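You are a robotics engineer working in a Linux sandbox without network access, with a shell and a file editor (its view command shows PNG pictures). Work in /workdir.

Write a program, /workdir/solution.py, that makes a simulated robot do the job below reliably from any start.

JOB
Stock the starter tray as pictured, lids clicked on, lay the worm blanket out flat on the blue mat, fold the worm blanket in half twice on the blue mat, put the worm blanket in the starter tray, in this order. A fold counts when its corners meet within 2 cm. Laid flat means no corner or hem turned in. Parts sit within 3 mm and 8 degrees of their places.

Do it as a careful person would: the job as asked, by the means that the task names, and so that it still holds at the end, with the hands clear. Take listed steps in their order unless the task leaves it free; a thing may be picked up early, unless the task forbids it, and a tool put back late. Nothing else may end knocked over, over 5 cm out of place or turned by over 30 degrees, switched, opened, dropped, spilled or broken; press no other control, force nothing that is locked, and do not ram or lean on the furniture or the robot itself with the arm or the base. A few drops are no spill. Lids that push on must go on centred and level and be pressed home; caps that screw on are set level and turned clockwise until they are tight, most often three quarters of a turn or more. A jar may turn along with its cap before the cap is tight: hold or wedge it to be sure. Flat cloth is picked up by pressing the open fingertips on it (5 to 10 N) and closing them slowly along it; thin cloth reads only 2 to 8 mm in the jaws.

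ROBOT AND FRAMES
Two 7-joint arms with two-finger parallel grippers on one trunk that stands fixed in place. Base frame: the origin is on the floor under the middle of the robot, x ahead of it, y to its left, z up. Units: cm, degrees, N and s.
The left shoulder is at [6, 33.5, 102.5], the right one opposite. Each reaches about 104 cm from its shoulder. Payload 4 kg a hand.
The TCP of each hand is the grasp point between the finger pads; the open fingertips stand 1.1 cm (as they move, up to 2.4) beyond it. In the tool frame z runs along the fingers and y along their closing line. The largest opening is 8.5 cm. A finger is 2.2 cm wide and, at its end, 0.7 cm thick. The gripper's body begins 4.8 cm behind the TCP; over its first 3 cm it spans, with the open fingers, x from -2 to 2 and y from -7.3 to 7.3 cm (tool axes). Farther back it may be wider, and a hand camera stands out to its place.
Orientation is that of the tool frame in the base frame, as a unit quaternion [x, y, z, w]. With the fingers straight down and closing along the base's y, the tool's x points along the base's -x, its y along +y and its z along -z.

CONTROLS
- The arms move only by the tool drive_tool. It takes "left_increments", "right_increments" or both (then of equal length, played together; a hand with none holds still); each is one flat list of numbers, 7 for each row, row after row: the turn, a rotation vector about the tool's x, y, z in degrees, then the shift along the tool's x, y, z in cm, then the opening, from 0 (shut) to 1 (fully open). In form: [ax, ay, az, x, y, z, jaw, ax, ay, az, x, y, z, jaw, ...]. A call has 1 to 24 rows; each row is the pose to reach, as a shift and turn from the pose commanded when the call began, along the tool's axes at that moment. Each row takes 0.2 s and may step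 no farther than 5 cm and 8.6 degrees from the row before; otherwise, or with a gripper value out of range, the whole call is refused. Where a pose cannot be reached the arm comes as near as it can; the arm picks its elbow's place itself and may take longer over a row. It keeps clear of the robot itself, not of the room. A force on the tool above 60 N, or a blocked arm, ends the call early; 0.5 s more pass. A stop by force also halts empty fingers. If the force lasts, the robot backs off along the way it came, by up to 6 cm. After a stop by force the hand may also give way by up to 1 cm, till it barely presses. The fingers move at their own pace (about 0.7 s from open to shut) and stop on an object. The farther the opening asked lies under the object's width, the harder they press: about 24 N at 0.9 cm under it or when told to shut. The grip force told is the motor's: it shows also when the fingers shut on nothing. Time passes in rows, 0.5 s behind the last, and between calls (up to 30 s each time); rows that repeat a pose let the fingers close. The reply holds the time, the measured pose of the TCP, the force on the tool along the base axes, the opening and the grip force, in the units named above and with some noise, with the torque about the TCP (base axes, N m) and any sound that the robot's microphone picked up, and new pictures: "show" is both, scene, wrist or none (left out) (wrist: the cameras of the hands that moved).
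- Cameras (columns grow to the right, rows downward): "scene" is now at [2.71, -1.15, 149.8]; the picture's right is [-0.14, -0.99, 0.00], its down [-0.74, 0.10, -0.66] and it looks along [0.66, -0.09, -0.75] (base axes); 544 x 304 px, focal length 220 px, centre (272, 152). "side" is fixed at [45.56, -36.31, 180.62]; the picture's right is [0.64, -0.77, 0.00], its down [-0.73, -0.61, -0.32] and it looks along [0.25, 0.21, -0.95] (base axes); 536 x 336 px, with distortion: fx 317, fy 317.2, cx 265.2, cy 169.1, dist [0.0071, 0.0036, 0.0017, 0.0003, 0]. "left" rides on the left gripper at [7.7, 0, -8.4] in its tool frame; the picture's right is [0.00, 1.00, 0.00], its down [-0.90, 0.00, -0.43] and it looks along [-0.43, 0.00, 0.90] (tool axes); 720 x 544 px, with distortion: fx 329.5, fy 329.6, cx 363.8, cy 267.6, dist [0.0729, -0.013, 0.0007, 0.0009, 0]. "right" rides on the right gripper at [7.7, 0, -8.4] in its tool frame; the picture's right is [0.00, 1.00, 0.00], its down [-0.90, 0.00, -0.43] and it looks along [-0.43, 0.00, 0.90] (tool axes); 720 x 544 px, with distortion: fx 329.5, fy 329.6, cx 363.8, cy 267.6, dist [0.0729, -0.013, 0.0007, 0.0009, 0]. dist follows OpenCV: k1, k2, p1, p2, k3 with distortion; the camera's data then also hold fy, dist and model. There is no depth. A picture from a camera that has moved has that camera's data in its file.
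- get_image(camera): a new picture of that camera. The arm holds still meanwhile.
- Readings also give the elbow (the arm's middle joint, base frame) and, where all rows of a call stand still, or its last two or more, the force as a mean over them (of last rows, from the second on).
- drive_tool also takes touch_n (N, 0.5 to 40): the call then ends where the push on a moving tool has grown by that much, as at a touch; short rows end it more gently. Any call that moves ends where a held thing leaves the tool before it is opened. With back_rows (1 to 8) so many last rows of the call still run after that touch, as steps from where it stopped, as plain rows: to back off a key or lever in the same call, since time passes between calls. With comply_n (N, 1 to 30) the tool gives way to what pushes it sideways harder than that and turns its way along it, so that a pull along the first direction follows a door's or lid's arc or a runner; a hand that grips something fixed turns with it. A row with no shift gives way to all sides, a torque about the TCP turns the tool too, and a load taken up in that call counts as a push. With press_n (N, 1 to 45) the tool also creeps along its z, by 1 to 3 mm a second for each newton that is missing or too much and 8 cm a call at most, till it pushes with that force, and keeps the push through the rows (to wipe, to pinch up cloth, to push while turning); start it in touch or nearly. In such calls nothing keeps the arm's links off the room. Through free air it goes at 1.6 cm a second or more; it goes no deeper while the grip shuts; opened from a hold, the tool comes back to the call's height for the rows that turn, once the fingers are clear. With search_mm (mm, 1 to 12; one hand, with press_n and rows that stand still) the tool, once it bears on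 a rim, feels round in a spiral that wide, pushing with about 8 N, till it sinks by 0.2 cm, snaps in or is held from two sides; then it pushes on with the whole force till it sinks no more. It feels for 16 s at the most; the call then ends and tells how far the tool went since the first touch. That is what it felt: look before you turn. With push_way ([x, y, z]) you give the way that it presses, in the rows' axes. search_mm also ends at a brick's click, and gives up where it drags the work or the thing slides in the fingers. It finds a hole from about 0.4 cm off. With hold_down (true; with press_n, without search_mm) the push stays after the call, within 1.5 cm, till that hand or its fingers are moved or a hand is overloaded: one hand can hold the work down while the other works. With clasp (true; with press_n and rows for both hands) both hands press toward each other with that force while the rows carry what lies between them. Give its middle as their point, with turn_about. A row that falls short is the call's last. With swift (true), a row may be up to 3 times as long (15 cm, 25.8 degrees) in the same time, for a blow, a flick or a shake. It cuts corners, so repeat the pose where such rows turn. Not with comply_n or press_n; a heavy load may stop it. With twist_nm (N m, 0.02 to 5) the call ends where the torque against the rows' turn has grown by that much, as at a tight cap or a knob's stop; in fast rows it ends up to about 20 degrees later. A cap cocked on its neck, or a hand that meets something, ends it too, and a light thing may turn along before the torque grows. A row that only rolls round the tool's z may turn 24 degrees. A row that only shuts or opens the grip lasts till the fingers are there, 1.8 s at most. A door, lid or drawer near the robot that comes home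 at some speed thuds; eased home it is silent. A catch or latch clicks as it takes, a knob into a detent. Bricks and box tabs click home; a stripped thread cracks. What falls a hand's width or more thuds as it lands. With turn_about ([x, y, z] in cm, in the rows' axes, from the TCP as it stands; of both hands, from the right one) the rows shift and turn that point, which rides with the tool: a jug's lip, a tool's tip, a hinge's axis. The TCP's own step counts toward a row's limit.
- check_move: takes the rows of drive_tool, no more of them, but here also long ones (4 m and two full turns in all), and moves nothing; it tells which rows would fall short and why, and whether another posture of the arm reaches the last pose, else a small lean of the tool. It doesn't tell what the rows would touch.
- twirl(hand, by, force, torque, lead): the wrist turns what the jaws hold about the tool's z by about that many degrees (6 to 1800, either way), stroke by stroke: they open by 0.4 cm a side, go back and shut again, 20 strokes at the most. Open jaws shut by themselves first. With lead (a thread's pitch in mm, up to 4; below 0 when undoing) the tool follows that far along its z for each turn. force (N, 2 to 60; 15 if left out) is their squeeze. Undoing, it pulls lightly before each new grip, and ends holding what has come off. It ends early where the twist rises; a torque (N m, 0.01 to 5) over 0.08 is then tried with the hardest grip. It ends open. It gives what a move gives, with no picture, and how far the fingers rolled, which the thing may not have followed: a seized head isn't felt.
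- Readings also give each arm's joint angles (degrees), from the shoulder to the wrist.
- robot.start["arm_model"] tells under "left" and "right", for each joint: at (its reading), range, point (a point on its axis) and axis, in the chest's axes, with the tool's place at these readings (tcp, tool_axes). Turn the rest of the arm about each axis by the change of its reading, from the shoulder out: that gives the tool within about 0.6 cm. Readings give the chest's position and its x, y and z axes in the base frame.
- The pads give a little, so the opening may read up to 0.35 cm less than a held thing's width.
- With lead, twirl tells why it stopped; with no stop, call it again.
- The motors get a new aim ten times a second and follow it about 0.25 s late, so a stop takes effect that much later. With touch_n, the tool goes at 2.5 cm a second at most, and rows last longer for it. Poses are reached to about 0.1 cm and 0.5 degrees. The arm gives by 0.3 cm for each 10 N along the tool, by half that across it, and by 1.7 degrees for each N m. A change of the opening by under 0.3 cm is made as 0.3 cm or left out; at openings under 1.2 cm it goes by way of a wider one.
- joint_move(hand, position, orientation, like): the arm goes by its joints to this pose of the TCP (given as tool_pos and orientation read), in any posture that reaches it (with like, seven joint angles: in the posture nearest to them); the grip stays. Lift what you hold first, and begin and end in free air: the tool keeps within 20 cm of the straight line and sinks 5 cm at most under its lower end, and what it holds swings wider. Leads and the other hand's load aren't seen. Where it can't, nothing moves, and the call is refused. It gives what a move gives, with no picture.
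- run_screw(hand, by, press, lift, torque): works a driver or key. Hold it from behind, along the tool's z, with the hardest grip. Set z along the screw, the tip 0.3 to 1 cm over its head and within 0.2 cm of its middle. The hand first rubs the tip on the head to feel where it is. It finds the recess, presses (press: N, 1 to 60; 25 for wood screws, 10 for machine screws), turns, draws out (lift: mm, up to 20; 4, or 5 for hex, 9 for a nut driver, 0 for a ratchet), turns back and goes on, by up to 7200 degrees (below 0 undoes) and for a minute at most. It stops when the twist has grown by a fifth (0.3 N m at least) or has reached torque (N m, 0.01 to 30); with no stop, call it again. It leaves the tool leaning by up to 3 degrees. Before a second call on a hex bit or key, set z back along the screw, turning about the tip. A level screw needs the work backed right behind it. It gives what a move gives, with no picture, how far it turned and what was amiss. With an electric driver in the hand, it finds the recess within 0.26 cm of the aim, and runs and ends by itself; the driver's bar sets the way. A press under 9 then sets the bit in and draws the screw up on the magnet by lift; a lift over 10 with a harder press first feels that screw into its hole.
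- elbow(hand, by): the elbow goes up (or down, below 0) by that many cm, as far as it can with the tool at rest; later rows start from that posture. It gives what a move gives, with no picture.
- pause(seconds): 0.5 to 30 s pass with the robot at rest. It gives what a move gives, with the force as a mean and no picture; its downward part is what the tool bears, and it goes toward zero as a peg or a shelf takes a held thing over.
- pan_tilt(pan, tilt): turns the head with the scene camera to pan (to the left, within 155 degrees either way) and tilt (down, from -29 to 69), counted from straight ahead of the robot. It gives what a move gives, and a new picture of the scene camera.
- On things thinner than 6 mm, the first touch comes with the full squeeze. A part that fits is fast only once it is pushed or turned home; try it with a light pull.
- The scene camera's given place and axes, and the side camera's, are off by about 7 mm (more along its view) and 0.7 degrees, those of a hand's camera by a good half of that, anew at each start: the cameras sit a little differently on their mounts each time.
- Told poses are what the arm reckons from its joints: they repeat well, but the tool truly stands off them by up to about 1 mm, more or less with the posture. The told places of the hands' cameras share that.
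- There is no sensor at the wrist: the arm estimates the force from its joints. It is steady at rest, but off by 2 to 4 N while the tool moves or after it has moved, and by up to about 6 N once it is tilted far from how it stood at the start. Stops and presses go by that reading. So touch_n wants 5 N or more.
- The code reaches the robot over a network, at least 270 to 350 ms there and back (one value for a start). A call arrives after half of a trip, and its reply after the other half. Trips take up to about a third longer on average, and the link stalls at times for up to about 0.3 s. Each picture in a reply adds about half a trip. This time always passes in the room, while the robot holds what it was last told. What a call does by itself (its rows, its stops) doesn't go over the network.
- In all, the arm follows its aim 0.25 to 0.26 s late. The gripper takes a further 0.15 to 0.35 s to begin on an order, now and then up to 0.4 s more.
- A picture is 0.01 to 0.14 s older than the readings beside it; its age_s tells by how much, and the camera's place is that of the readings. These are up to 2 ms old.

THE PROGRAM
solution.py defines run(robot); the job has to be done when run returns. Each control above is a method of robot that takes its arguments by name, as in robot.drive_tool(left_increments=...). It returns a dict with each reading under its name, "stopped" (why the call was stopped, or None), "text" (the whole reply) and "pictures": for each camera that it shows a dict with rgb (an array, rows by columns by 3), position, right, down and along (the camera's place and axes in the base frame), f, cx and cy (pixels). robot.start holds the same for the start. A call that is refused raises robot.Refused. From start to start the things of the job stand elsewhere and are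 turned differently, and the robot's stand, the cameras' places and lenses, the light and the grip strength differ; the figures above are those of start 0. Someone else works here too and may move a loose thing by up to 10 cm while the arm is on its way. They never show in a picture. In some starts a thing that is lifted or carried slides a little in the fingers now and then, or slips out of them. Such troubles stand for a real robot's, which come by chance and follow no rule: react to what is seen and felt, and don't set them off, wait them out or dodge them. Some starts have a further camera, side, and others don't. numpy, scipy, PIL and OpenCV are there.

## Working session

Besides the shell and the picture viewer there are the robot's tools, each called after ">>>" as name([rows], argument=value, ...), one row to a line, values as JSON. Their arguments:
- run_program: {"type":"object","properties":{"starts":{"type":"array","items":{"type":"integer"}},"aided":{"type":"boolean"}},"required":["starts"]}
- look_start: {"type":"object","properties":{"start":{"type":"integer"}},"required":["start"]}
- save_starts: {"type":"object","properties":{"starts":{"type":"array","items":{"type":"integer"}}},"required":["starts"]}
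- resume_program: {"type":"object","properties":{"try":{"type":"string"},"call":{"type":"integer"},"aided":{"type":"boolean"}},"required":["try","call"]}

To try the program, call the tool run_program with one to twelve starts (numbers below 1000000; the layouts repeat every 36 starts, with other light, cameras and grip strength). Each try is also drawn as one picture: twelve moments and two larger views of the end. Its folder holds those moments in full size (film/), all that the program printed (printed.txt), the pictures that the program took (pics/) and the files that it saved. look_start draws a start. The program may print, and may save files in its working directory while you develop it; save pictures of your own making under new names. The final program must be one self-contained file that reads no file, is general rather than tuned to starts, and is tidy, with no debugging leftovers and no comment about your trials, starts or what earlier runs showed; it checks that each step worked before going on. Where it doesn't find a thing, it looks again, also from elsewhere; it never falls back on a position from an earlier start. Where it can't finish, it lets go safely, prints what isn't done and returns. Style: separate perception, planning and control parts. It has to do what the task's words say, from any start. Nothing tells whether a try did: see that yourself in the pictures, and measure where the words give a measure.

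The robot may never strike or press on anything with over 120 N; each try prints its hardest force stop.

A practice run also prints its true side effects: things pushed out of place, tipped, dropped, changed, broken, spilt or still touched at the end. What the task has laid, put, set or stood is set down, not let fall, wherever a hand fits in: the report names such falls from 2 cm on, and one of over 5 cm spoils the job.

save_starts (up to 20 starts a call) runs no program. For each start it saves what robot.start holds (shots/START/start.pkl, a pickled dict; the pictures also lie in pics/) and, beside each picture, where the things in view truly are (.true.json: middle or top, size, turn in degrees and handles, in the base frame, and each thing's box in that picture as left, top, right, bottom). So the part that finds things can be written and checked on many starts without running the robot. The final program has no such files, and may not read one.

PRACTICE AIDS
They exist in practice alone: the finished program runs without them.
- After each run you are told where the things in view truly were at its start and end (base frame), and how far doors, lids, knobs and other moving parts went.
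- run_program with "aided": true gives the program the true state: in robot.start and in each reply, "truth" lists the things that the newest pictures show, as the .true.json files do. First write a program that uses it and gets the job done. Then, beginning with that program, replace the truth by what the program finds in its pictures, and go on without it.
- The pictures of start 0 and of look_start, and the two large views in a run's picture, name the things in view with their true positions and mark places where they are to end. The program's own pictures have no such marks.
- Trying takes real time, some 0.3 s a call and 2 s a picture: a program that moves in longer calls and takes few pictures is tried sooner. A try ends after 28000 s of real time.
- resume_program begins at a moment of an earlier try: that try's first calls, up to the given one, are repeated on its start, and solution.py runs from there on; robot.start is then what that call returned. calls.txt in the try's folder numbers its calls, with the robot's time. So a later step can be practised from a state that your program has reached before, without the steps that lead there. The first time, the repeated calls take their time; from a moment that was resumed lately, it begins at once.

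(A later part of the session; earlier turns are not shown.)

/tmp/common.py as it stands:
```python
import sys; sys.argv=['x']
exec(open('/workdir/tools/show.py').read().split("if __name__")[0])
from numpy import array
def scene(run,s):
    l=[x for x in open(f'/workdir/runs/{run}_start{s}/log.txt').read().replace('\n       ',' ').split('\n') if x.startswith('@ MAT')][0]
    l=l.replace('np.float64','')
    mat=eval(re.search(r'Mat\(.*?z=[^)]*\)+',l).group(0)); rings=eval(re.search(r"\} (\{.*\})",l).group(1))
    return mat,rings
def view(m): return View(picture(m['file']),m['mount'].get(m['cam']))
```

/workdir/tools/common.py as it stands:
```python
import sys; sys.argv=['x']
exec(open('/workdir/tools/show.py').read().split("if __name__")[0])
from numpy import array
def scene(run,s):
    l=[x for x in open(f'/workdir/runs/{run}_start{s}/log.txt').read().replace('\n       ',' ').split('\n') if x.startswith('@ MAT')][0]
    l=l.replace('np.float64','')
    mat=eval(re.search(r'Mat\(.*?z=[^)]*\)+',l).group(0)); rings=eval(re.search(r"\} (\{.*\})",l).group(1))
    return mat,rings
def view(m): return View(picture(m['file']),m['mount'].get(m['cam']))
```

```bash
cd /workdir; cat src/70_blanket.py
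```

```text
# ======================================================================== the job: the blanket

HOVER = 4.0             # height of the toes for a close look
MEET = 2.0              # how far apart the corners of a fold may be
PATIENCE = 3000         # seconds after which the blanket is not laid out again


class ClothHands:
    """Looking at the blanket, taking it and laying it down."""

    MAT_AREA = (45, 100, -25, 45)
    SURVEYS = {"left": (((63, 11, 109), 0, 15), ((56, 11, 116), 0, 25)),
               "right": (((62, 3, 106), 20, 20), ((56, 0, 114), 20, 28))}

    def __init__(self, arms, stocker):
        self.arms = arms
        self.stocker = stocker
        self.mat = None
        self.misses = []

    @property
    def finder(self):
        return BlanketFinder(self.mat, self.stocker.rings)

    @property
    def site(self):
        stocker = self.stocker
        return Site(self.mat, posts(stocker.rings, stocker.table) + stocker.seated_parts(), self.misses)

    def view_from(self, hand, tcp, yaw, pitch):
        self.arms.go(hand, tcp, hand_axes(yaw, pitch), FULL_OPEN)
        return self.arms.look(hand)

    def find_mat(self):
        """Find the mat with the right camera, and by its border the seat of the left one."""
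        views = {}
        for hand in reversed(HANDS):
            self.arms.rest(OTHER[hand])
            views[hand] = [self.view_from(hand, *spot) for spot in self.SURVEYS[hand]]
        for view in views["right"] + views["left"]:
            mat = find_mat(view, self.stocker.table + MAT_THICK, self.MAT_AREA)
            seated = mat and seat_on_mat(mat, views["right"], views["left"])
            if seated:
                self.mat, self.arms.mount["left"] = seated
                return
        raise Trouble("the blue mat was not found")

    def survey(self):
        """The outline on the mat, or None."""
        self.arms.rest("right")
        for spot in self.SURVEYS["left"]:
            outline = self.finder.outline(self.view_from("left", *spot))
            if outline:
                return outline
        return None

    def survey_bay(self):
        """The outline in the tray, or None. The hand stays before the tray, so as not to shade it."""
        self.arms.rest("left")
        middle, along, inward = tray_frame(self.stocker.rings)
        for aside, before, up in ((16, 16, 26), (21, 20, 30)):
            view = self.view_from("right", xyz(middle + aside * inward - before * along, self.mat.z + up), 0, 33)
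            outline = self.finder.packet(view)
            if outline:
                return outline
        return None

    def approach(self, pinches):
        return {hand: [pinch.pose(self.mat.z + up) for up in (14, HOVER)] for hand, pinch in pinches.items()}

    def aim(self, pinches):
        """Hover over the places and correct each by a close look."""
        arms = self.arms
        arms.move(self.approach(pinches))
        for hand, pinch in pinches.items():
            if dist(arms.tcp(hand), pinch.pose(self.mat.z + HOVER)[0]) > 2:
                self.missed(pinch, "a place on the blanket is out of reach")
            if pinch.kind != "middle":
                sideways = [np.sign(pinch.aside) * square(pinch.inward)] * (pinch.kind == "corner")
                find = {"tip": self.finder.tip, "edge": self.finder.edge, "corner": self.finder.corner}[pinch.kind]
                place = find(arms.look(hand, close=True), pinch.place, pinch.inward, *sideways)
                if place is None:
                    self.missed(pinch, "the blanket is not where it was seen")
                pinch.place = place

    def missed(self, pinch, why):
        self.misses.append(pinch.place)
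        raise Trouble(why)

    def touch_down(self, pinches):
        self.arms.move({hand: [pinch.pose(self.mat.z + up) for up in (2.5, 0.7)] for hand, pinch in pinches.items()},
                       step=1.2, touch_n=10)
        self.arms.press_down(pinches, max(pinch.force for pinch in pinches.values()), 8)

    def close_on(self, pinches):
        """Close the fingers, which stand on the blanket, and lift it a little."""
        shifts = {hand: pinch.shift * pinch.inward for hand, pinch in pinches.items()}
        force = max(pinch.force for pinch in pinches.values())
        attempt(lambda: self.arms.slide(shifts, force, jaw=0, least_rows=8, hold=3), 2)
        self.arms.rise(pinches, 0.9, hold=3)
        for hand, pinch in pinches.items():
            if not pinch.catch[0] < self.arms.width(hand) < pinch.catch[1]:
                self.unpinch(pinches)
                self.missed(pinch, "the fingers did not catch the blanket as they should")
        self.misses.clear()

    def take(self, pinches):
        self.aim(pinches)
        self.touch_down(pinches)
        self.close_on(pinches)

    def holds(self, hand):
        return self.arms.jaw[hand] < 1 and self.arms.width(hand) > CAUGHT

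    def check_held(self, hands):
        if not all(self.holds(hand) for hand in hands):
            raise Trouble("the blanket slipped out of the fingers")

    def let_go(self, hands, away=(0, 0)):
        self.arms.shift({hand: xyz(away, 0.6) for hand in hands}, jaw=3.4, least_rows=5, hold=1)
        self.arms.rise(hands, 11, step=2.5)

    def unpinch(self, hands):
        """Open the fingers while they press on the blanket, which draws out the ridge between them."""
        self.arms.press_down(hands, PRESS - 1, 7)
        self.arms.press_down(hands, PRESS - 2, 8, jaw=4.6)
        self.arms.rise(hands, 11, step=2.5)

    def stroke(self, strokes):
        arms = self.arms
        arms.rest(*(hand for hand in HANDS if hand not in strokes))
        arms.move({hand: [stroke.pose(hand, self.mat.z + up) for up in (13, 3.2, 1.5)]
                   for hand, stroke in strokes.items()}, hold=1)
        arms.press_down(strokes, PRESS - 1, 8)
        arms.slide({hand: stroke.shift for hand, stroke in strokes.items()}, PRESS - 2, step=0.45, hold=1)
        arms.move({hand: [(arms.tcp(hand) + up * UP, None, None) for up in (1.5, 11)] for hand in strokes}, step=3)

    def held_bar(self):
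        return Bar.between({hand: self.arms.toe(hand) for hand in HANDS})

    def held_yaws(self):
        return {hand: self.arms.yaw(hand) - self.held_bar().angle for hand in HANDS}

    def tauten(self, middle, longest, pitches=(LEAN, LEAN)):
        """Lift the blanket to middle and move the hands apart till it is taut between them."""
        held, yaws = self.held_bar(), self.held_yaws()
        slack = Bar(middle, self.mat.angle + 90, min(held.span, longest - 3))
        self.arms.move(bar_paths([held, slack], yaws, pitches), step=3, hold=2)
        apart = {hand: xyz(SIDE[hand] * way(slack.angle), 0) for hand in HANDS}
        if self.arms.shift({hand: (longest - slack.span) / 2 * apart[hand] for hand in HANDS}, step=0.35, touch_n=6):
            self.arms.shift({hand: -0.3 * apart[hand] for hand in HANDS})
        self.check_held(HANDS)

    def lay(self, laying):
        yaws = self.held_yaws()
        lifting = [self.held_bar()] + laying.lifting + laying.lowering[:1]
        self.arms.move(bar_paths(lifting, yaws, laying.pitches), step=1.35 * laying.step, hold=4)
        self.check_held(HANDS)
        self.arms.move(bar_paths(laying.lowering, yaws, laying.pitches), step=laying.step)

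    def bring_low(self, hands):
        """Bring what hangs in these hands down over the mat, each hand on its own side."""
        arms, z = self.arms, self.mat.z
        places = {hand: self.mat.at(-8, 10 * SIDE[hand] - 1) for hand in hands}
        high = max(z + 10, *(arms.toe(hand)[2] for hand in hands))
        arms.move({hand: [toe_pose(hand, xyz(place, up), -SIDE[hand] * 45, 25) for up in (high, z + 2.5)]
                   for hand, place in places.items()}, step=3.5)

    def back_off(self):
        """After trouble: lay down what still hangs in the fingers, and take the hands away."""
        arms = self.arms
        for hand in HANDS:
            if not self.holds(hand) or arms.toe(hand)[2] < self.mat.z + 4:
                arms.grip([hand], max(arms.jaw[hand], 3.8), least_rows=3)
        holding = [hand for hand in HANDS if self.holds(hand)]
        for hand in HANDS:
            if hand not in holding:
                arms.go(hand, xyz(arms.tcp(hand), max(arms.tcp(hand)[2], self.mat.z + 15)), step=3)
                arms.rest(hand)
        if holding:
            self.bring_low(holding)
            self.let_go(holding)
            arms.rest(*holding)


class Folder(ClothHands):
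    """Lays the blanket out, folds it and packs it."""

    STEPS = ("laying the blanket out flat", "the first fold", "the second fold", "putting the blanket in the tray")

    def __init__(self, arms, stocker):
        super().__init__(arms, stocker)
        self.done = 0           # steps that hold so far
        self.openings = 0       # in all
        self.clings = False     # the layers have not come apart of late
        self.doubled = False    # the blanket lies as an opening has left it
        self.spreads = 0        # since the last opening
        self.effort = 0         # smoothing strokes since then
        self.body = 0           # as the blanket was last spread
        self.strokes = 0        # since then
        self.unrollings = 0     # among them
        self.wipes = []         # the present series, as (pair of corners, cover before)
        self.sheet = None       # as last seen

    @property
    def leeway(self):
        """The checks are stricter than the job asks while there is time to do a step again."""
        return np.interp(self.arms.time, (PATIENCE - 1200, PATIENCE), (1, 1.35))

    # ---- laying out

    def show_tail(self, hand):
        """Let the blanket hang from one hand and trail over the mat.

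        Returns its lowest point, and about how far that is from the fingers along the cloth.
        """
        arms, free = self.arms, OTHER[hand]
        for height in (28, 14):
            arms.rest(free)
            lifting, drawing = plan_strip(hand, self.mat, height)
            arms.move({hand: [(arms.tcp(hand) + 12 * UP, None, None)] + lifting}, step=4, hold=2)
            self.check_held([hand])
            arms.move(drawing, step=2.5)
            strip = self.finder.outline(arms.look(free))
            if strip:
                tail = strip.outermost(self.mat.angle + 90 * SIDE[free])
                trail = SIDE[hand] * (arms.toe(hand)[1] - tail.place[1])
                if trail > 14:
                    return tail, height + trail - 7
        raise Trouble("the blanket's lowest point was not found")

    def take_tail(self, hand):
        """Take the lowest point of what hangs from the other hand. Returns how far the two holds are apart."""
        for _ in range(2):
            tail, length = self.show_tail(OTHER[hand])
            pinch = plan_tail_pinch(hand, tail, self.site)
            if pinch is None:
                break
            try:
                self.take({hand: pinch})
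                return length
            except Trouble:
                self.let_go([hand])
        raise Trouble("the blanket's lowest point could not be taken")

    def take_diagonal(self, hand):
        """Pass the blanket from hand to hand by its lowest point, till it is taut between opposite corners."""
        for needed in (39.3, 39.3, 38.5, 37):
            if self.take_tail(OTHER[hand]) > needed - 2:
                self.tauten(xyz(self.mat.at(-6, -3), self.mat.z + 22), 40.5)
                if self.held_bar().span > needed:
                    return
            self.bring_low(HANDS)
            self.let_go([hand])
            hand = OTHER[hand]
        raise Trouble("two opposite corners were not found")

    def open_up(self, pinch):
        """Hang the blanket by its diagonal and lay it down doubled, which shows the other two corners."""
        if pinch is None:
            raise Trouble("the blanket lies where the fingers cannot take it")
        self.arms.rest(OTHER[pinch.hand])
        self.take({pinch.hand: pinch})
        self.openings += 1
        self.clings, self.doubled, self.spreads, self.effort, self.body = True, False, 0, 0, 0
        self.take_diagonal(pinch.hand)
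        self.lay(plan_doubling(self.mat, self.held_bar()))
        self.let_go(HANDS)
        self.clings, self.doubled = False, True

    def spread(self, pinches, body):
        """Lift the blanket by a long hem and lay it out."""
        self.spreads += 1
        self.take(pinches)
        self.doubled, self.body, self.strokes, self.unrollings, self.wipes = False, body, 0, 0, []
        pitches = [pinches[hand].pitch for hand in HANDS]
        self.tauten(xyz(self.mat.at(-2, -1), self.mat.z + 18), LONG - 1.5, pitches)
        self.lay(plan_spreading(self.mat, self.held_bar(), body, pitches))
        self.unpinch(HANDS)

    def smoothing(self, sheet, tolerance):
        """Strokes that wipe the slack out while that helps, then mend what is turned in; None if that is no use."""
        cover, true = sheet.outline.cover, sheet.slack(FLAT) < tolerance
        place, dent = sheet.notch(sheet.lines if true else sheet.whole_lines())
        stalled = len(self.wipes) > 1 and cover < min(self.wipes[-1][1] + 0.025, 0.99)
        self.strokes, self.effort = self.strokes + 1, self.effort + 1
        if self.wipes and (true or stalled) and np.linalg.norm(dent) > 0.8 * tolerance:
            over = self.unrollings % 2 == 0 and sheet.outline.shadowed(place)
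            self.wipes, self.unrollings = [], self.unrollings + 1
            if self.unrollings > 3 or np.linalg.norm(dent) > 3.6 and sheet.outline.has_whole_hem():
                return None
            return plan_unrolling(sheet.outline, self.mat, place, dent, over)
        pair, strokes = plan_wipe(sheet, self.mat, self.wipes[-1][0] if self.wipes else None,
                                  1.0 if self.unrollings and not self.wipes else 2.2)
        self.wipes.append((pair, cover))
        return strokes

    def worth_smoothing(self, outline, misfit):
        """Strokes do for all but large faults, though a second spreading from a whole hem is quicker."""
        if self.strokes:
            return self.strokes < 14 and self.unrollings < 4 and misfit < 12
        return misfit < (3.5 if self.spreads < 2 and outline.has_whole_hem() else 7.5)

    def on_mat(self, sheet):
        return abs(sheet.angle) < 15 and self.mat.margin(sheet.places).min() > 0

    def choose_hem(self, outline):
        """The best way to take a long hem that the arms can reach, or None."""
        hems = outline.outer_hems() if outline.cover > np.interp(self.spreads, (1, 4, 6), (0.6, 0.8, 0.97)) else []
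        if self.doubled and self.spreads < 2 and not hems:
            hems = outline.upper_hems()
        plans = plan_hems(hems, outline, self.site, self.body)[:3]
        return next((plan for plan in plans if self.arms.can_move(self.approach(plan[0]))), None)

    def lay_flat(self):
        """Open the blanket up, spread it and smooth it, each as often as it takes."""
        while self.arms.time < PATIENCE:
            outline = self.survey()
            if outline is None:
                self.open_up(self.pinch_in_tray())
                continue
            sheet, tolerance = Sheet(outline), np.interp(self.effort, (6, 24), (0.75, 1.05)) * self.leeway
            self.sheet, misfit = sheet, sheet.misfit(FLAT)
            if misfit < tolerance and outline.cover > 1 - 0.03 * tolerance and self.on_mat(sheet):
                return
            strokes = self.body and self.worth_smoothing(outline, misfit) and self.smoothing(sheet, tolerance)
            if strokes:
                self.stroke(strokes)
                continue
            hem = self.choose_hem(outline) if self.spreads < 8 else None
            if hem:
                self.spread(*hem)
            elif min(sheet.misfit(HALVED), sheet.misfit(QUARTERED)) < 3.5 and not self.doubled:
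                self.open_up(plan_unfolding_pinch("left", sheet, self.site))
            else:
                self.open_up(plan_first_pinch(outline, self.site, not self.clings and self.openings % 3 < 2))
        raise Trouble("the blanket would not lie flat")

    def pinch_in_tray(self):
        outline = self.survey_bay()
        if outline is None:
            raise Trouble("the blanket was not found")
        return plan_unfolding_pinch("right", Sheet(outline), self.site)

    # ---- folding and packing

    def expect(self, outline, size, slack):
        """The blanket as the steps so far should have left it; otherwise they have to be done again."""
        if outline is None or Sheet(outline).misfit(size) > slack:
            self.begin_anew("the blanket does not lie as it should")
        return Sheet(outline)

    def begin_anew(self, why):
        self.done, self.clings = 0, True
        raise Trouble(why)

    def dressed_half(self):
        """Draw the upper layer of the first fold onto the lower one till their corners meet. Returns the sheet."""
        for enough in (2.1, 1.9, 2.1, 2.4, 2.7):
            sheet = self.expect(self.survey(), HALVED, 4)
            gap, stroke = plan_dressing(sheet)
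            if gap + sheet.misfit(HALVED) < enough:
                return self.expect(sheet.outline, HALVED, 1.6)
            if gap < 0.3:
                break
            self.stroke({nearer_hand(self.mat, stroke.place): stroke})
        self.begin_anew("the corners of the first fold would not meet")

    def fold_across(self):
        """Lift the blanket by its middle line, so that the halves hang together, and lay it down."""
        try:
            self.arms.go("left", xyz(self.mat.at(0.5, 4.5), self.mat.z + 28), hand_axes(0, 28))
            self.take(plan_first_fold(self.sheet))
            laying = plan_first_laying(self.mat, self.held_bar())
            self.lay(laying)
        except Trouble as trouble:
            self.strokes, self.wipes = 0, []
            self.begin_anew(trouble)
        self.let_go(HANDS, -1.2 * laying.back)

    def bare_lower_hem(self, pinch):
        """Draw the upper hem back by the fingertips' front edge, till their toe stands over the lower layer.

        Where that comes along, both are pushed back, and the upper one is taken nearer to its edge.
        """
        arms, hand, drags = self.arms, pinch.hand, (1.8, 2.2)
        for drag in drags:
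            pinch.depth = 1.25 - drag
            self.aim({hand: pinch})
            self.touch_down({hand: replace(pinch, force=7)})
            arms.slide({hand: drag * pinch.inward}, 5, step=0.35)
            lower = self.finder.edge(arms.look(hand, close=True), pinch.place + pinch.inward, pinch.inward)
            footing = 1.0 if lower is None else (arms.toe(hand)[:2] - lower) @ pinch.inward
            if footing > 0.55:
                return
            arms.slide({hand: (min(0.9 - footing, 1.4) if drag == drags[-1] else -drag) * pinch.inward}, 5, step=0.35)

    def take_both_hems(self, pinch):
        """Rock the fingertips onto the lower layer and pinch that; it bears the upper one, and so both draw in."""
        arms, hand = self.arms, pinch.hand
        self.bare_lower_hem(pinch)
        toe = arms.toe(hand) + 2 * TOE[0] * -arms.axes(hand)[2, 0] * UP
        arms.move({hand: [toe_pose(hand, toe, pinch.yaw, pitch) for pitch in (4, 14, 24)]}, least_rows=3,
                  press_n=PRESS, push_way=(arms.axes(hand).T @ -UP).tolist())
        self.close_on({hand: pinch})
        arms.rise([hand], 1.3, hold=1)
        if self.finder.breadth(arms.look(hand, close=True), pinch.place, pinch.inward) > SHORT - 1:
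            arms.rise([hand], -1.8)
            self.unpinch([hand])
            raise Trouble("the lower layer was not caught")

    def lay_packet(self):
        laying = plan_second_laying(self.mat, self.held_bar())
        self.lay(laying)
        self.let_go(HANDS, -1.2 * laying.back)

    def fold_again(self):
        """The same for the folded blanket, the other way across."""
        pinches = plan_second_fold(self.dressed_half())
        self.take_both_hems(pinches["left"])
        attempt(lambda: self.take({"right": pinches["right"]}), 3)
        self.lay_packet()

    def neat_packet(self):
        """Hang the packet by its crease and lay it down again till its corners meet. Returns the sheet."""
        for worst in (3.8, 3.0, 0):
            sheet = self.expect(self.survey(), QUARTERED, 2.4 * self.leeway)
            if sheet.splay() < MEET * self.leeway:
                return sheet
            if sheet.splay() > worst:
                break
            self.take(plan_packet_pinches(sheet))
            self.lay_packet()
        self.begin_anew("the corners of the second fold would not meet")

    def pack(self):
        self.arms.rest("left")
        self.stocker.follow_tray()
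        self.take(plan_packet_pinches(self.neat_packet()))
        laying = plan_packing(self.stocker.rings, self.held_bar())
        self.lay(laying)
        self.let_go(HANDS, -0.8 * laying.back)
        if self.expect(self.survey_bay(), QUARTERED, 2.4 * self.leeway).splay() > MEET * self.leeway:
            self.begin_anew("the corners have come apart in the tray")

    def work(self):
        """Go through the steps. One that fails is tried again, and after a few failures all begins anew."""
        attempt(self.find_mat, 2)
        steps, failures = (self.lay_flat, self.fold_across, self.fold_again, self.pack), 0
        while self.done < len(steps):
            if self.arms.time > PATIENCE + 150 * self.done:
                raise Trouble("the blanket takes too long")
            try:
                steps[self.done]()
                self.done, failures = self.done + 1, 0
            except FAULTS as trouble:
                print("trouble:", trouble)
                failures += 1
                self.done = self.done if failures < 4 else 0
                attempt(self.back_off, 3)
```

```bash
cd /workdir; diff old/src_035/70_blanket.py src/70_blanket.py; diff old/src_035/45_plan_cloth.py src/45_plan_cloth.py; cat exp/v35.py; cat exp/v36.py
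```

```text
3a4
> MEET = 2.0              # how far apart the corners of a fold may be
60,61c61,66
<         before = xyz(middle + 16 * inward - 16 * along, self.mat.z + 26)
<         return self.finder.packet(self.view_from("right", before, 0, 33))
---
>         for aside, before, up in ((16, 16, 26), (21, 20, 30)):
>             view = self.view_from("right", xyz(middle + aside * inward - before * along, self.mat.z + up), 0, 33)
>             outline = self.finder.packet(view)
>             if outline:
>                 return outline
>         return None
277c282
<         """Strokes that wipe the slack out while that helps, then mend what is turned in; None after three mends."""
---
>         """Strokes that wipe the slack out while that helps, then mend what is turned in; None if that is no use."""
285c290,292
<             return plan_unrolling(sheet.outline, self.mat, place, dent, over) if self.unrollings < 4 else None
---
>             if self.unrollings > 3 or np.linalg.norm(dent) > 3.6 and sheet.outline.has_whole_hem():
>                 return None
>             return plan_unrolling(sheet.outline, self.mat, place, dent, over)
287c294
<                                   AFTER if self.unrollings and not self.wipes else 2.2)
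---
>                                   1.0 if self.unrollings and not self.wipes else 2.2)
356a364,365
>             if gap < 0.3:
>                 break
402a412,416
>     def lay_packet(self):
>         laying = plan_second_laying(self.mat, self.held_bar())
>         self.lay(laying)
>         self.let_go(HANDS, -1.2 * laying.back)
> 
407,410c421,422
<         self.take({"right": pinches["right"]})
<         laying = plan_second_laying(self.mat, self.held_bar())
<         self.lay(laying)
<         self.let_go(HANDS, -1.2 * laying.back)
---
>         attempt(lambda: self.take({"right": pinches["right"]}), 3)
>         self.lay_packet()
412,416c424,434
<     def expect_packet(self, outline):
<         sheet = self.expect(outline, QUARTERED, 2.4 * self.leeway)
<         if sheet.splay() > 2.2 * self.leeway:
<             self.begin_anew("the corners of the folded blanket do not meet")
<         return sheet
---
>     def neat_packet(self):
>         """Hang the packet by its crease and lay it down again till its corners meet. Returns the sheet."""
>         for worst in (3.8, 3.0, 0):
>             sheet = self.expect(self.survey(), QUARTERED, 2.4 * self.leeway)
>             if sheet.splay() < MEET * self.leeway:
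>                 return sheet
>             if sheet.splay() > worst:
>                 break
>             self.take(plan_packet_pinches(sheet))
>             self.lay_packet()
>         self.begin_anew("the corners of the second fold would not meet")
421c439
<         self.take(plan_packet_pinches(self.expect_packet(self.survey())))
---
>         self.take(plan_packet_pinches(self.neat_packet()))
425c443,444
<         self.expect_packet(self.survey_bay())
---
>         if self.expect(self.survey_bay(), QUARTERED, 2.4 * self.leeway).splay() > MEET * self.leeway:
>             self.begin_anew("the corners have come apart in the tray")
437c456
<             except Trouble as trouble:
---
>             except FAULTS as trouble:
7a8
> SAFE = 0.135                        # with less than this in them, it may slip out
48c49
<     catch: tuple = (CAUGHT, np.inf)     # the thinnest and the thickest that will do
---
>     catch: tuple = (SAFE, np.inf)       # the thinnest and the thickest that will do
96c97
<     force, catch = (4.5, 2.5, 6.5)[misses % 3], (CAUGHT, 0.32 + 0.15 * max(misses - 3, 0))
---
>     force, catch = (4.5, 2.5, 6.5)[misses % 3], (SAFE, 0.32 + 0.15 * max(misses - 3, 0))
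178d178
<         if UNDER == 'B': return {hand: Stroke(place + 0.6 * inside, (2 * width + 1.2) * inward, 0)}
186,188d185
< UNDER, AFTER = 'A', 2.2
< 
< 
225c222
<     left, right = (place - 0.25 * square(across) for place in (sheet.left, sheet.right))
---
>     left, right = (place - 0.42 * square(across) for place in (sheet.left, sheet.right))
231c228,231
<     """Pinches across the second crease at its two ends; the finger that stands on the packet stays put."""
---
>     """Pinches across the second crease at its two ends; the finger that stands on the packet stays put.
> 
>     On the left the layers are loose, and the jaws have to hold them all.
>     """
234,235c234,235
<                         shift=1.5, roll=roll, aside=-SIDE[hand] * inset, catch=(0.25, np.inf))
<             for hand, corner, roll, inset in zip(HANDS, sheet.frame[1:3], (9, 14), (0.9, 1.4))}
---
>                         shift=1.5, roll=roll, aside=-SIDE[hand] * inset, catch=(least, np.inf))
>             for hand, corner, roll, inset, least in zip(HANDS, sheet.frame[1:3], (9, 14), (0.9, 1.4), (0.22, SAFE))}
import random
def main(robot):
    rng=random.Random(int(100*robot.start["left_tool_pos"][0])+35); G=globals()
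    Stocker.stock=(lambda s:s.find_tray()) if 'mock' not in __import__('os').getcwd() else Stocker.stock
    pu=G['plan_unrolling']
    def varied(*a):
        G['UNDER'],G['AFTER']=('A',2.2) if a[4] else rng.choice([('B',2.2),('B',1.0),('A',1.0)]); log('@ VAR',UNDER,AFTER,a[4]); return pu(*a)
    G['plan_unrolling']=varied
    def pat(s):
        sh=s.expect_packet(s.survey()); log('@ PAT'); _kind[0]='pat______'
        s.stroke({'left':Stroke(sh.frame[0]+1.9*sh.corners[0].inward,np.zeros(2),0)})
    if 'mock' not in __import__('os').getcwd(): watch(Folder,'pack',before=pat)
    watch(Folder,'lay',before=lambda s,l:s.done==2 and [s.arms.look(h,close=True) for h in HANDS])
    t=Trace(robot); _run(t); note(t.arms,'END')
    while t.folder.done==4 and 'mock' not in __import__('os').getcwd():
        t.folder.done=t.folder.openings=t.folder.body=0; t.folder.work(); log('done'); note(t.arms,'END')
def main(robot):
    left=[0]
    def arm(s): left[0]=2
    watch(Folder,'fold_again',before=arm)
    def forced(s):
        while left[0]:
            left[0]-=1
            sh=s.expect(s.survey(),QUARTERED,2.4)
            if sh.splay()>3.8: return
            log('@ RELAY'); s.take(plan_packet_pinches(sh)); s.lay_packet()
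    watch(Folder,'neat_packet',before=forced)
    t=Trace(robot); _run(t); note(t.arms,'END')
    while t.folder.done==4 and 'mock' not in __import__('os').getcwd():
        t.folder.done=t.folder.openings=t.folder.body=0; t.folder.work(); log('done'); note(t.arms,'END')
```

```bash
cd /workdir; cat tools/layers.py; python tools/layers.py 035 | cut -c1-200; python tools/layers.py 036 | cut -c1-200; sed -n 195,275p src/45_plan_cloth.py
```

```text
import sys,re,glob,numpy as np,ast
np.set_printoptions(precision=1,suppress=True,linewidth=200,sign=' ',floatmode='fixed')
C=lambda l:np.array(ast.literal_eval(re.search(r'(\[\[.*?\]\])',l).group(1)))
A={'f1':[],'f2':[],'bay':[]}
for r in sys.argv[1].split(','):
  for d in sorted(glob.glob(f'runs/{r}_start*')):
    L=open(d+'/log.txt').read().split('\n'); last=None; order=None; want=None; row=''
    for i,l in enumerate(L):
        if l.startswith('TRUE') and '[[' in l: last=C(l)
        if l.startswith('@ FOLD_ACROSS'):
            c=last; m=c.mean(0); key={(1,1):0,(-1,1):1,(-1,-1):2,(1,-1):3}
            o={key[tuple(np.sign(p[:2]-m[:2]).astype(int))]:k for k,p in enumerate(c)}
            order=[o[1],o[2],o[3],o[0]]; want='f1'
        if l.startswith('@ SEEN') and want and 'cover' in l:
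            cov=float(re.search(r'cover (\S+)',l).group(1)); c=last[order]
            if want=='f1' and 0.45<cov<0.56:
                v=np.r_[(c[0]-c[1])[:2],(c[3]-c[2])[:2]]; A['f1'].append(v); row=f'{d[5:]:12} f1 {v}'; want='f2'
            elif want=='f2' and cov<0.3:
                v=(c-c.mean(0)); A['f2'].append(v); row+=f' f2 x{v[:,0]} y{v[:,1]} z{c[:,2]-74.3}'; want='bay'; print(row)
            elif want=='bay' and last[0,1]<-10:
                v=(c-c.mean(0)); A['bay'].append(v); print(' '*38+f'bay x{v[:,0]} y{v[:,1]} z{c[:,2]-74.3}'); want=None
        if l.startswith('@ OPEN_UP'): want=None
np.set_printoptions(precision=2)
for k,v in A.items(): v=np.array(v); print(k,len(v),'\n',np.median(v,0).T,'\n',v.std(0).T)
035_start84  f1 [-0.1  0.2 -1.4  0.4] f2 x[-0.1  0.6  0.7 -1.1] y[ 0.1 -0.1  0.4 -0.5] z[ 0.0  0.2  0.8  2.0]
                                      bay x[ 0.2  0.9  0.8 -1.8] y[ 0.2  0.2  0.4 -0.8] z[ 0.2  0.4  1.6  1.2]
035_start85  f1 [ 0.2  0.3 -0.2  0.3] f2 x[-1.0  0.4  0.4  0.4] y[ 0.0  0.1  0.1 -0.3] z[ 0.0  0.2  0.4  1.2]
035_start86  f1 [ 0.0 -0.1  0.0  0.3] f2 x[-0.7  0.2  0.4  0.2] y[ 0.3 -0.2  0.0 -0.2] z[ 0.0  0.0  0.3  0.9]
                                      bay x[-0.2  0.3  0.8 -0.8] y[ 0.1 -0.0  0.1 -0.1] z[ 0.2  0.2  0.7  1.2]
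035_start87  f1 [-0.2  0.1 -0.4  0.0] f2 x[-0.8  0.2  0.6  0.1] y[-0.3 -0.7  0.9  0.1] z[ 0.0  0.1  0.4  1.0]
                                      bay x[-0.5  0.3  0.5 -0.2] y[-0.2 -0.5  0.5  0.2] z[ 0.2  0.4  0.6  1.2]
035_start88  f1 [ 0.3  0.5  0.5  0.2] f2 x[-0.7  0.0  0.4  0.2] y[-0.7 -0.3  0.7  0.4] z[ 0.0  0.0  0.0  0.6]
035_start89  f1 [ 1.1  0.1  0.1  0.2] f2 x[-0.2  0.5 -0.5  0.2] y[ 0.0 -0.3  0.6 -0.5] z[ 0.0  0.8  0.6  1.3]
                                      bay x[-0.5  0.1  0.3  0.2] y[-0.2  0.3  0.2 -0.4] z[ 0.2  0.7  0.8  1.7]
035_start90  f1 [-0.4  2.0  0.6  2.1] f2 x[-1.0  0.4 -0.2  0.9] y[-0.2  0.5 -0.6  0.3] z[ 0.7  0.0  1.9  2.6]
035_start91  f1 [ 0.0  0.4 -0.1  0.5] f2 x[-1.0 -0.1  1.1  0.1] y[-0.7  0.8 -0.3  0.1] z[ 0.0  0.2  0.8  1.0]
035_start92  f1 [ 0.3 -0.3 -0.4 -0.2] f2 x[-0.5  0.0  0.4  0.1] y[-0.4  0.8  1.0 -1.4] z[ 0.0  0.6  0.8  1.8]
035_start93  f1 [ 0.2  0.1  0.1  0.0] f2 x[-0.8  0.2  0.5  0.2] y[ 0.0  0.2 -0.1 -0.1] z[ 0.0  0.2  0.3  0.5]
                                      bay x[-0.8  0.2  0.4  0.2] y[-0.0  0.2 -0.0 -0.1] z[ 0.2  0.4  0.5  0.7]
035_start93  f1 [ 0.2  0.2 -0.9  1.0] f2 x[ 0.8 -0.9  0.3 -0.4] y[-0.6  0.8 -0.5  0.1] z[ 0.7  0.0  0.7  1.6]
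035_start94  f1 [ 0.0 -0.1 -0.1  0.1] f2 x[-1.0  0.2  0.5  0.2] y[ 0.6  0.3 -0.6 -0.4] z[ 0.0  0.0  0.8  0.8]
                                      bay x[-0.5  0.2  0.5 -0.3] y[ 0.2  0.3 -0.5 -0.1] z[ 0.2  0.2  1.3  1.1]
035_start95  f1 [ 0.0  0.0 -0.9  0.1] f2 x[-0.7  0.2  0.8 -0.3] y[ 0.1  0.0  0.4 -0.5] z[ 1.1  0.4  1.1  3.0]
f1 18 
 [ 0.10  0.15 -0.10  0.15] 
 [ 0.63  0.50  0.72  0.93]
f2 13 
 [[-0.73  0.20  0.42  0.15]
 [ 0.00  0.12  0.12 -0.18]
 [-0.40 -0.30  0.00  0.62]] 
 [[ 0.51  0.34  0.38  0.44]
 [ 0.38  0.46  0.53  0.45]
 [ 0.22  0.38  0.23  0.38]]
bay 6 
 [[-0.50  0.25  0.50 -0.25]
 [ 0.03  0.21  0.15 -0.12]
 [-0.45 -0.29  0.09  0.50]] 
 [[ 0.33  0.25  0.18  0.71]
 [ 0.16  0.29  0.31  0.29]
 [ 0.15  0.16  0.31  0.20]]
036_start73  f1 [ 0.3 -0.6 -0.8  0.5] f2 x[-0.5  0.6  0.7 -0.8] y[-0.1 -0.2  0.3 -0.1] z[ 0.0  0.3  0.6  0.9]
036_start74  f1 [ 1.1 -0.2  0.2 -0.5] f2 x[-0.0 -0.2 -0.1  0.5] y[ 0.3 -1.4  1.2 -0.2] z[ 0.0  1.4  1.0  1.7]
036_start75  f1 [ 1.1  0.2  1.8  0.2] f2 x[-0.7  1.9 -1.2  0.1] y[-0.4  0.4  0.5 -0.4] z[ 0.0  0.1  0.3  0.5]
036_start76  f1 [ 0.7  0.2  0.4 -0.7] f2 x[-1.7  2.0 -0.7  0.3] y[-1.2 -0.5  1.6  0.2] z[ 0.1  0.4  0.0  0.3]
036_start76  f1 [ 1.4  0.0  1.3 -1.0] f2 x[-0.8  1.9 -0.7 -0.3] y[-0.2 -1.1  0.9  0.3] z[ 0.3  0.2  0.2  0.5]
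036_start77  f1 [-1.3  1.3 -0.2  0.9] f2 x[-0.5 -0.8  0.5  0.8] y[ 0.2 -1.6  0.7  0.7] z[ 0.0  0.4  0.2  1.0]
036_start77  f1 [ 0.6 -0.1 -1.7  0.2] f2 x[ 1.5  1.8 -0.7 -2.7] y[-1.6 -1.0  1.9  0.8] z[ 0.0  1.8  0.2  1.3]
036_start78  f1 [ 2.3  0.3  1.8 -2.5] f2 x[-0.7  1.8 -0.9 -0.2] y[-0.0 -0.5  1.1 -0.5] z[ 0.0  0.0  0.8  1.3]
036_start79  f1 [-1.1 -2.6 -2.2  0.7] f2 x[-0.2  0.6 -0.7  0.2] y[-0.7 -0.4  1.6 -0.6] z[ 0.0  1.0  0.3  0.9]
                                      bay x[-0.7  0.0  0.5  0.1] y[-0.9  0.4  0.6 -0.1] z[ 0.2  0.7  0.8  1.1]
036_start79  f1 [-0.4 -1.4  0.1 -0.2] f2 x[-0.8  0.2  0.2  0.5] y[-0.6  0.9  0.3 -0.7] z[ 0.1  0.0  0.5  0.7]
                                      bay x[-0.6  0.1  0.3  0.1] y[-1.0  0.6  0.1  0.2] z[ 0.2  0.2  0.5  0.6]
036_start81  f1 [ 0.7  0.2  0.2  0.1] f2 x[-2.0  2.4 -0.2 -0.1] y[-0.7  0.7  0.2 -0.2] z[ 0.2  0.0  0.3  0.6]
036_start82  f1 [ 0.0  0.2  0.2  0.4] f2 x[-0.4  2.1 -0.8 -0.8] y[ 0.1  0.0  0.1 -0.3] z[ 0.0  0.0  0.4  1.3]
036_start82  f1 [-0.8 -1.1 -0.7  0.4] f2 x[ 0.2  0.6  0.8 -1.5] y[-1.0  0.4  0.1  0.7] z[ 0.0  0.4  1.0  0.8]
036_start83  f1 [ 0.0  0.1 -0.5 -0.1] f2 x[-0.4  0.1  0.4 -0.2] y[-0.2 -0.7  0.8  0.1] z[ 0.0  0.4  0.3  1.2]
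036_start83  f1 [ 0.2  0.2 -0.4  0.0] f2 x[-0.7  0.3  0.4 -0.1] y[ 0.5  0.5 -0.2 -0.6] z[ 0.0  0.0  0.4  1.5]
f1 18 
 [ 0.40  0.10  0.05  0.15] 
 [ 1.07  0.84  1.10  0.76]
f2 15 
 [[-0.50  0.65 -0.22 -0.12]
 [-0.25 -0.45  0.65 -0.18]
 [-0.45 -0.12 -0.03  0.45]] 
 [[ 0.77  0.97  0.63  0.86]
 [ 0.58  0.73  0.62  0.47]
 [ 0.27  0.39  0.24  0.26]]
bay 2 
 [[-0.62  0.08  0.43  0.12]
 [-0.94  0.51  0.36  0.06]
 [-0.34 -0.09  0.11  0.31]] 
 [[ 0.05  0.05  0.10  0.00]
 [ 0.04  0.11  0.24  0.16]
 [ 0.16  0.09  0.01  0.09]]
    options = []
    for k, side in sides.items():
        corner, aside, excess = sheet.frame[k], sheet.outward[side], 2 * (lengths[side] - HALVED[1])
        short = min(outline.setback(corner, -aside, -out), max(excess, 0) + 0.8)
        inset = min(insets[k] if any(insets.values()) or spread < 1.2 or k == 0 else spread, spread + 0.5)
        pull = short * out + inset * aside
        options.append((np.linalg.norm(pull),
                        Stroke(corner - (short + 1.1) * out - (inset + 1.1) * aside, pull + 0.1 * unit(pull))))
        long = excess * (short < 0.3)
        options.append((long - 0.3, Stroke(corner - (lengths[side] - 3) * out - 2.5 * aside, -min(long, 2.5) * out)))
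    return max(options, key=lambda option: option[0])


def plan_first_fold(sheet):
    """Pinches at the middles of the long hems. The half that is laid under takes up a little more."""
    ahead = unit(sheet.far - sheet.near)
    far, near = (place + 0.35 * square(ahead) for place in (sheet.far, sheet.near))
    return {"left": Pinch("left", "edge", far, -ahead, 2.0, heading(ahead), 28, 4.0, catch=FIRM),
            "right": Pinch("right", "edge", near, ahead, 1.3, heading(ahead), 22, 4.0, catch=FIRM)}


def plan_second_fold(sheet):
    """Pinches at the middles of the open hems, on the left, and of the first crease.

    At the hems the fingers lean back, and their front edge comes down on the upper layer.
    """
    across = unit(sheet.left - sheet.right)
    left, right = (place - 0.42 * square(across) for place in (sheet.left, sheet.right))
    return {"left": Pinch("left", "edge", left, -across, 0, heading(-across), -4, 3.8, catch=FIRM),
            "right": Pinch("right", "edge", right, across, 1.3, heading(across), 28, 3.8, catch=FIRM)}


def plan_packet_pinches(sheet):
    """Pinches across the second crease at its two ends; the finger that stands on the packet stays put.

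    On the left the layers are loose, and the jaws have to hold them all.
    """
    across = unit(sheet.frame[1] - sheet.frame[2])
    return {hand: Pinch(hand, "corner", corner, -square(across), 0.5, heading(-SIDE[hand] * across), 26, 3.6,
                        shift=1.5, roll=roll, aside=-SIDE[hand] * inset, catch=(least, np.inf))
            for hand, corner, roll, inset, least in zip(HANDS, sheet.frame[1:3], (9, 14), (0.9, 1.4), (0.22, SAFE))}


def plan_strip(hand, mat, height):
    """Poses that hang the blanket from one hand, and paths that draw its lowest point out under the other."""
    def pose(left, up, yaw, pitch):
        return toe_pose(hand, xyz(mat.at(-9.5, SIDE[hand] * left - 4), mat.z + up), -SIDE[hand] * yaw, pitch)

    watching = xyz(mat.at(-16, -SIDE[hand] * 14 - 4), mat.z + 30), hand_axes(0, 15), FULL_OPEN
    return [pose(-18, height + 19, 50, 40)], {
        hand: [pose(-16, height + 12, 50, 40), pose(3, height + 4, 70, 32), pose(22.5, height, 85, 25)],
        OTHER[hand]: [(None, None, None)] * 2 + [watching]}


@dataclass
class Bar:
    """The two toes with the blanket between them. The angle is that of the way from the right toe to the left."""
    middle: np.ndarray
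    angle: float
    span: float

    @classmethod
    def between(cls, toes):
        across = (toes["left"] - toes["right"])[:2]
        return cls((toes["left"] + toes["right"]) / 2, heading(across), np.linalg.norm(across))

    def toe(self, hand):
        return self.middle + xyz(SIDE[hand] * self.span / 2 * way(self.angle), 0)

    def toward(self, other, share):
        return Bar(self.middle + share * (other.middle - self.middle),
                   self.angle + share * wrap(other.angle - self.angle), self.span + share * (other.span - self.span))


def bar_paths(bars, yaws, pitches):
    """Poses that take both toes from the first bar through the others; the yaws count from the bar's angle."""
    steps = [a.toward(b, share) for a, b in zip(bars, bars[1:])
             for count in [int(max(dist(a.toe(hand), b.toe(hand)) for hand in HANDS) // 12) + 1]
             for share in np.arange(1, count + 1) / count]
    return {hand: [toe_pose(hand, bar.toe(hand), bar.angle + yaws[hand], pitch, level=False) for bar in steps]
            for hand, pitch in zip(HANDS, pitches)}
```

```bash
cd /workdir; python tools/show.py 036 72 "find_parts" "-2:" 2 1.0; grep -n "def sweep" -A32 src/20_parts.py | head -90
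```

```text
98:def sweep(view, shape, colour, z, region):
99-    """Best match anywhere in region (x0, x1, y0, y1) for a shape with its foot at z: (foot, score)."""
100-    feet = xyz(grid(np.arange(*region[:2], 0.25), np.arange(*region[2:], 0.25)).reshape(-1, 2), z)
101-    r0, z0, r1, z1, _ = next(face for face in shape.faces if face[4] is None)
102-    toward = unit(xyz(view.place - feet, 0))
103-    probe = view.project(feet + (r0 + r1) / 2 * toward + (z0 + z1) / 2 * UP)
104-    feet = feet[view.sample(view.paint(colour), probe) > 0.4]
105-    if not len(feet):
106-        return None, 0.0
107-    values = np.concatenate([match(view, shape, colour, part) for part in np.array_split(feet, len(feet) // 3000 + 1)])
108-    return best_of(lambda p: match(view, shape, colour, p), box(feet[values.argmax()], (0.3, 0.3, 0), 0.1))
109-
110-
111-def edge_marks(view, shape, foot, axes=np.eye(3), span=2.2):
112-    """Picture edges near the shape's: (points from the foot in its axes, pixels found, normals, share found)."""
113-    points, normals, shown = outline(view, shape, foot, axes)
114-    pixels, strength = view.edges(view.project(points[shown]), normals[shown], span)
115-    good = strength > 0.025
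116-    return (points[shown][good] - foot) @ axes, pixels[good], normals[shown][good], good.mean()
117-
118-
119-def misfit(view, marks, foot, axes=np.eye(3)):
120-    points, pixels, normals, _ = marks
121-    return ((view.project(foot + points @ axes.T) - pixels) * normals).sum(axis=-1)
122-
123-
124-def pin_down(view, shape, guess, reach=1.0):
125-    """Exact foot of an upright shape near guess, at the same height, and the share of its edges seen."""
126-    foot, _ = best_of(lambda p: edge_score(view, shape, p, every=2), box(guess, (reach, reach, 0), 0.07))
127-    for span in (2.6, 2.0):
128-        marks = edge_marks(view, shape, foot, span=span)
129-        if marks[3] < 0.3:
130-            return foot, 0.0
```

View /workdir/v/a.png

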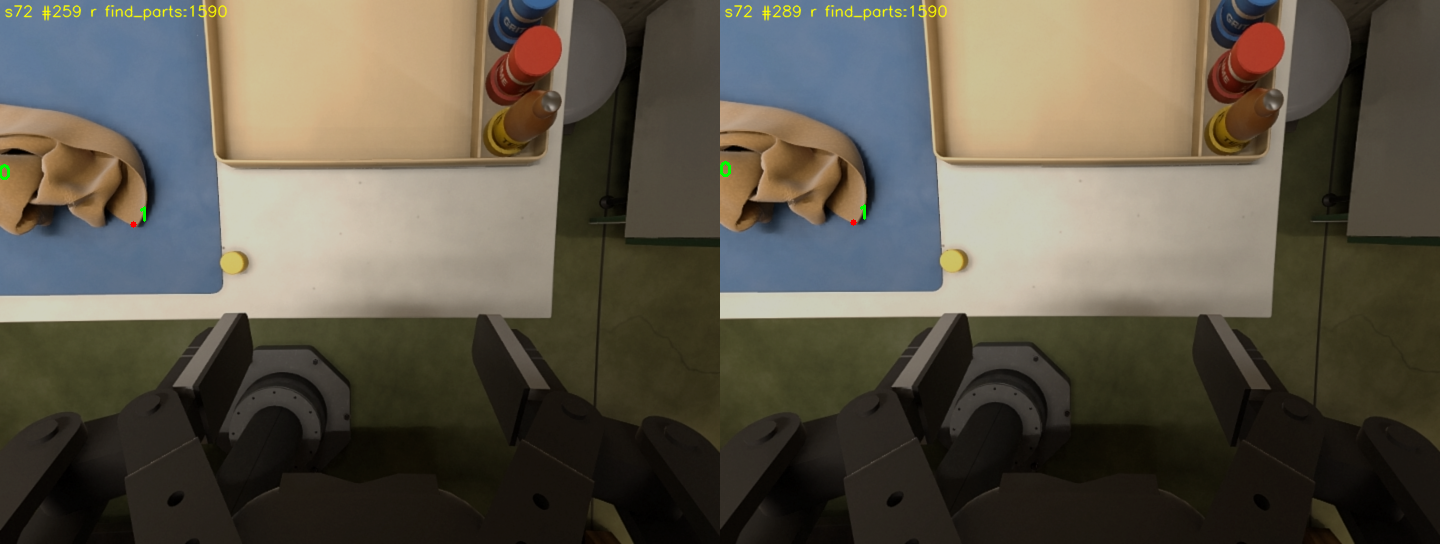

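```bash
cd /workdir; python tools/layers.py 034 | cut -c1-160; cat tools/packv.py; python tools/packv.py 036 "mat" 6
```

```text
f1 0 
 nan 
 nan
f2 0 
 nan 
 nan
bay 0 
 nan 
 nan
import sys; A=sys.argv[1:]
exec(open('/workdir/tools/common.py').read())
ims=[];lab=[]
for run in A[0].split(','):
  import glob
  for d in sorted(glob.glob(f'runs/{run}_start*')):
    s=d.split('start')[1]
    try: mat,rings=scene(run,s)
    except Exception: continue
    seen=0; prev=None
    for m in shots(f'{run}_start{s}'):
        if not re.search(A[1],m['who']): continue
        b=m['T'].get('worm blanket')
        if not b: continue
        c=np.array(b['own_corners'])
        sp=max(dist(p[:2],q[:2]) for p in c for q in c)
        if sp>5 or (prev is not None and m['n']-prev<12): continue
        prev=m['n']; v=view(m); cen=c.mean(0)
        P=grid(np.arange(cen[0]+3,cen[0]-8,-0.04),np.arange(cen[1]+3,cen[1]-10,-0.04))
        im=v.sample(v.rgb,v.project(xyz(P,75.0))); im=np.clip(im*220/np.percentile(im,97),0,255).astype(np.uint8)[:,:,::-1].copy()
        for k in np.argsort(c[:,2]):
            ray=c[k]-v.place; q=v.place+ray*(75-v.place[2])/ray[2]
            u=(int((cen[1]+3-q[1])/0.04),int((cen[0]+3-q[0])/0.04)); cv2.circle(im,u,2,(0,0,255) if c[k,2]==c[:,2].max() else (0,255,0),-1)
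        ims.append(im); lab.append(f"{s}#{m['n']} {sp:.1f}")
cv2.imwrite('v/a.png',mont(ims,int(A[2]),1.0,lab))
numpy/_core/fromnumeric.py:3860: RuntimeWarning: Mean of empty slice.
  return _methods._mean(a, axis=axis, dtype=dtype,
numpy/_core/_methods.py:144: RuntimeWarning: invalid value encountered in scalar divide
  ret = ret.dtype.type(ret / rcount)
numpy/_core/_methods.py:222: RuntimeWarning: Degrees of freedom <= 0 for slice
  ret = _var(a, axis=axis, dtype=dtype, out=out, ddof=ddof,
numpy/_core/_methods.py:180: RuntimeWarning: invalid value encountered in divide
  arrmean = um.true_divide(arrmean, div, out=arrmean,
numpy/_core/_methods.py:214: RuntimeWarning: invalid value encountered in scalar divide
  ret = ret.dtype.type(ret / rcount)
```

```bash
cd /workdir; python tools/packv.py 036 "survey:.*<(forced|neat)" 6; ls -la v/a.png; grep -m3 "PIC survey" runs/036_start81/log.txt; grep "PIC survey" runs/036_start81/log.txt | awk '{print $3}' | sort | uniq -c
```

```text
-rw-r--r-- 1 agent agent 2311255 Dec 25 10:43 v/a.png
167 PIC survey:1863<lay_flat<work left
209 PIC survey:1863<lay_flat<work left
228 PIC survey:1863<lay_flat<work left
      8 survey:1863<dressed_half<fold_again
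      1 survey:1863<forced<pack
     33 survey:1863<lay_flat<work
      1 survey:1863<neat_packet<pack
```

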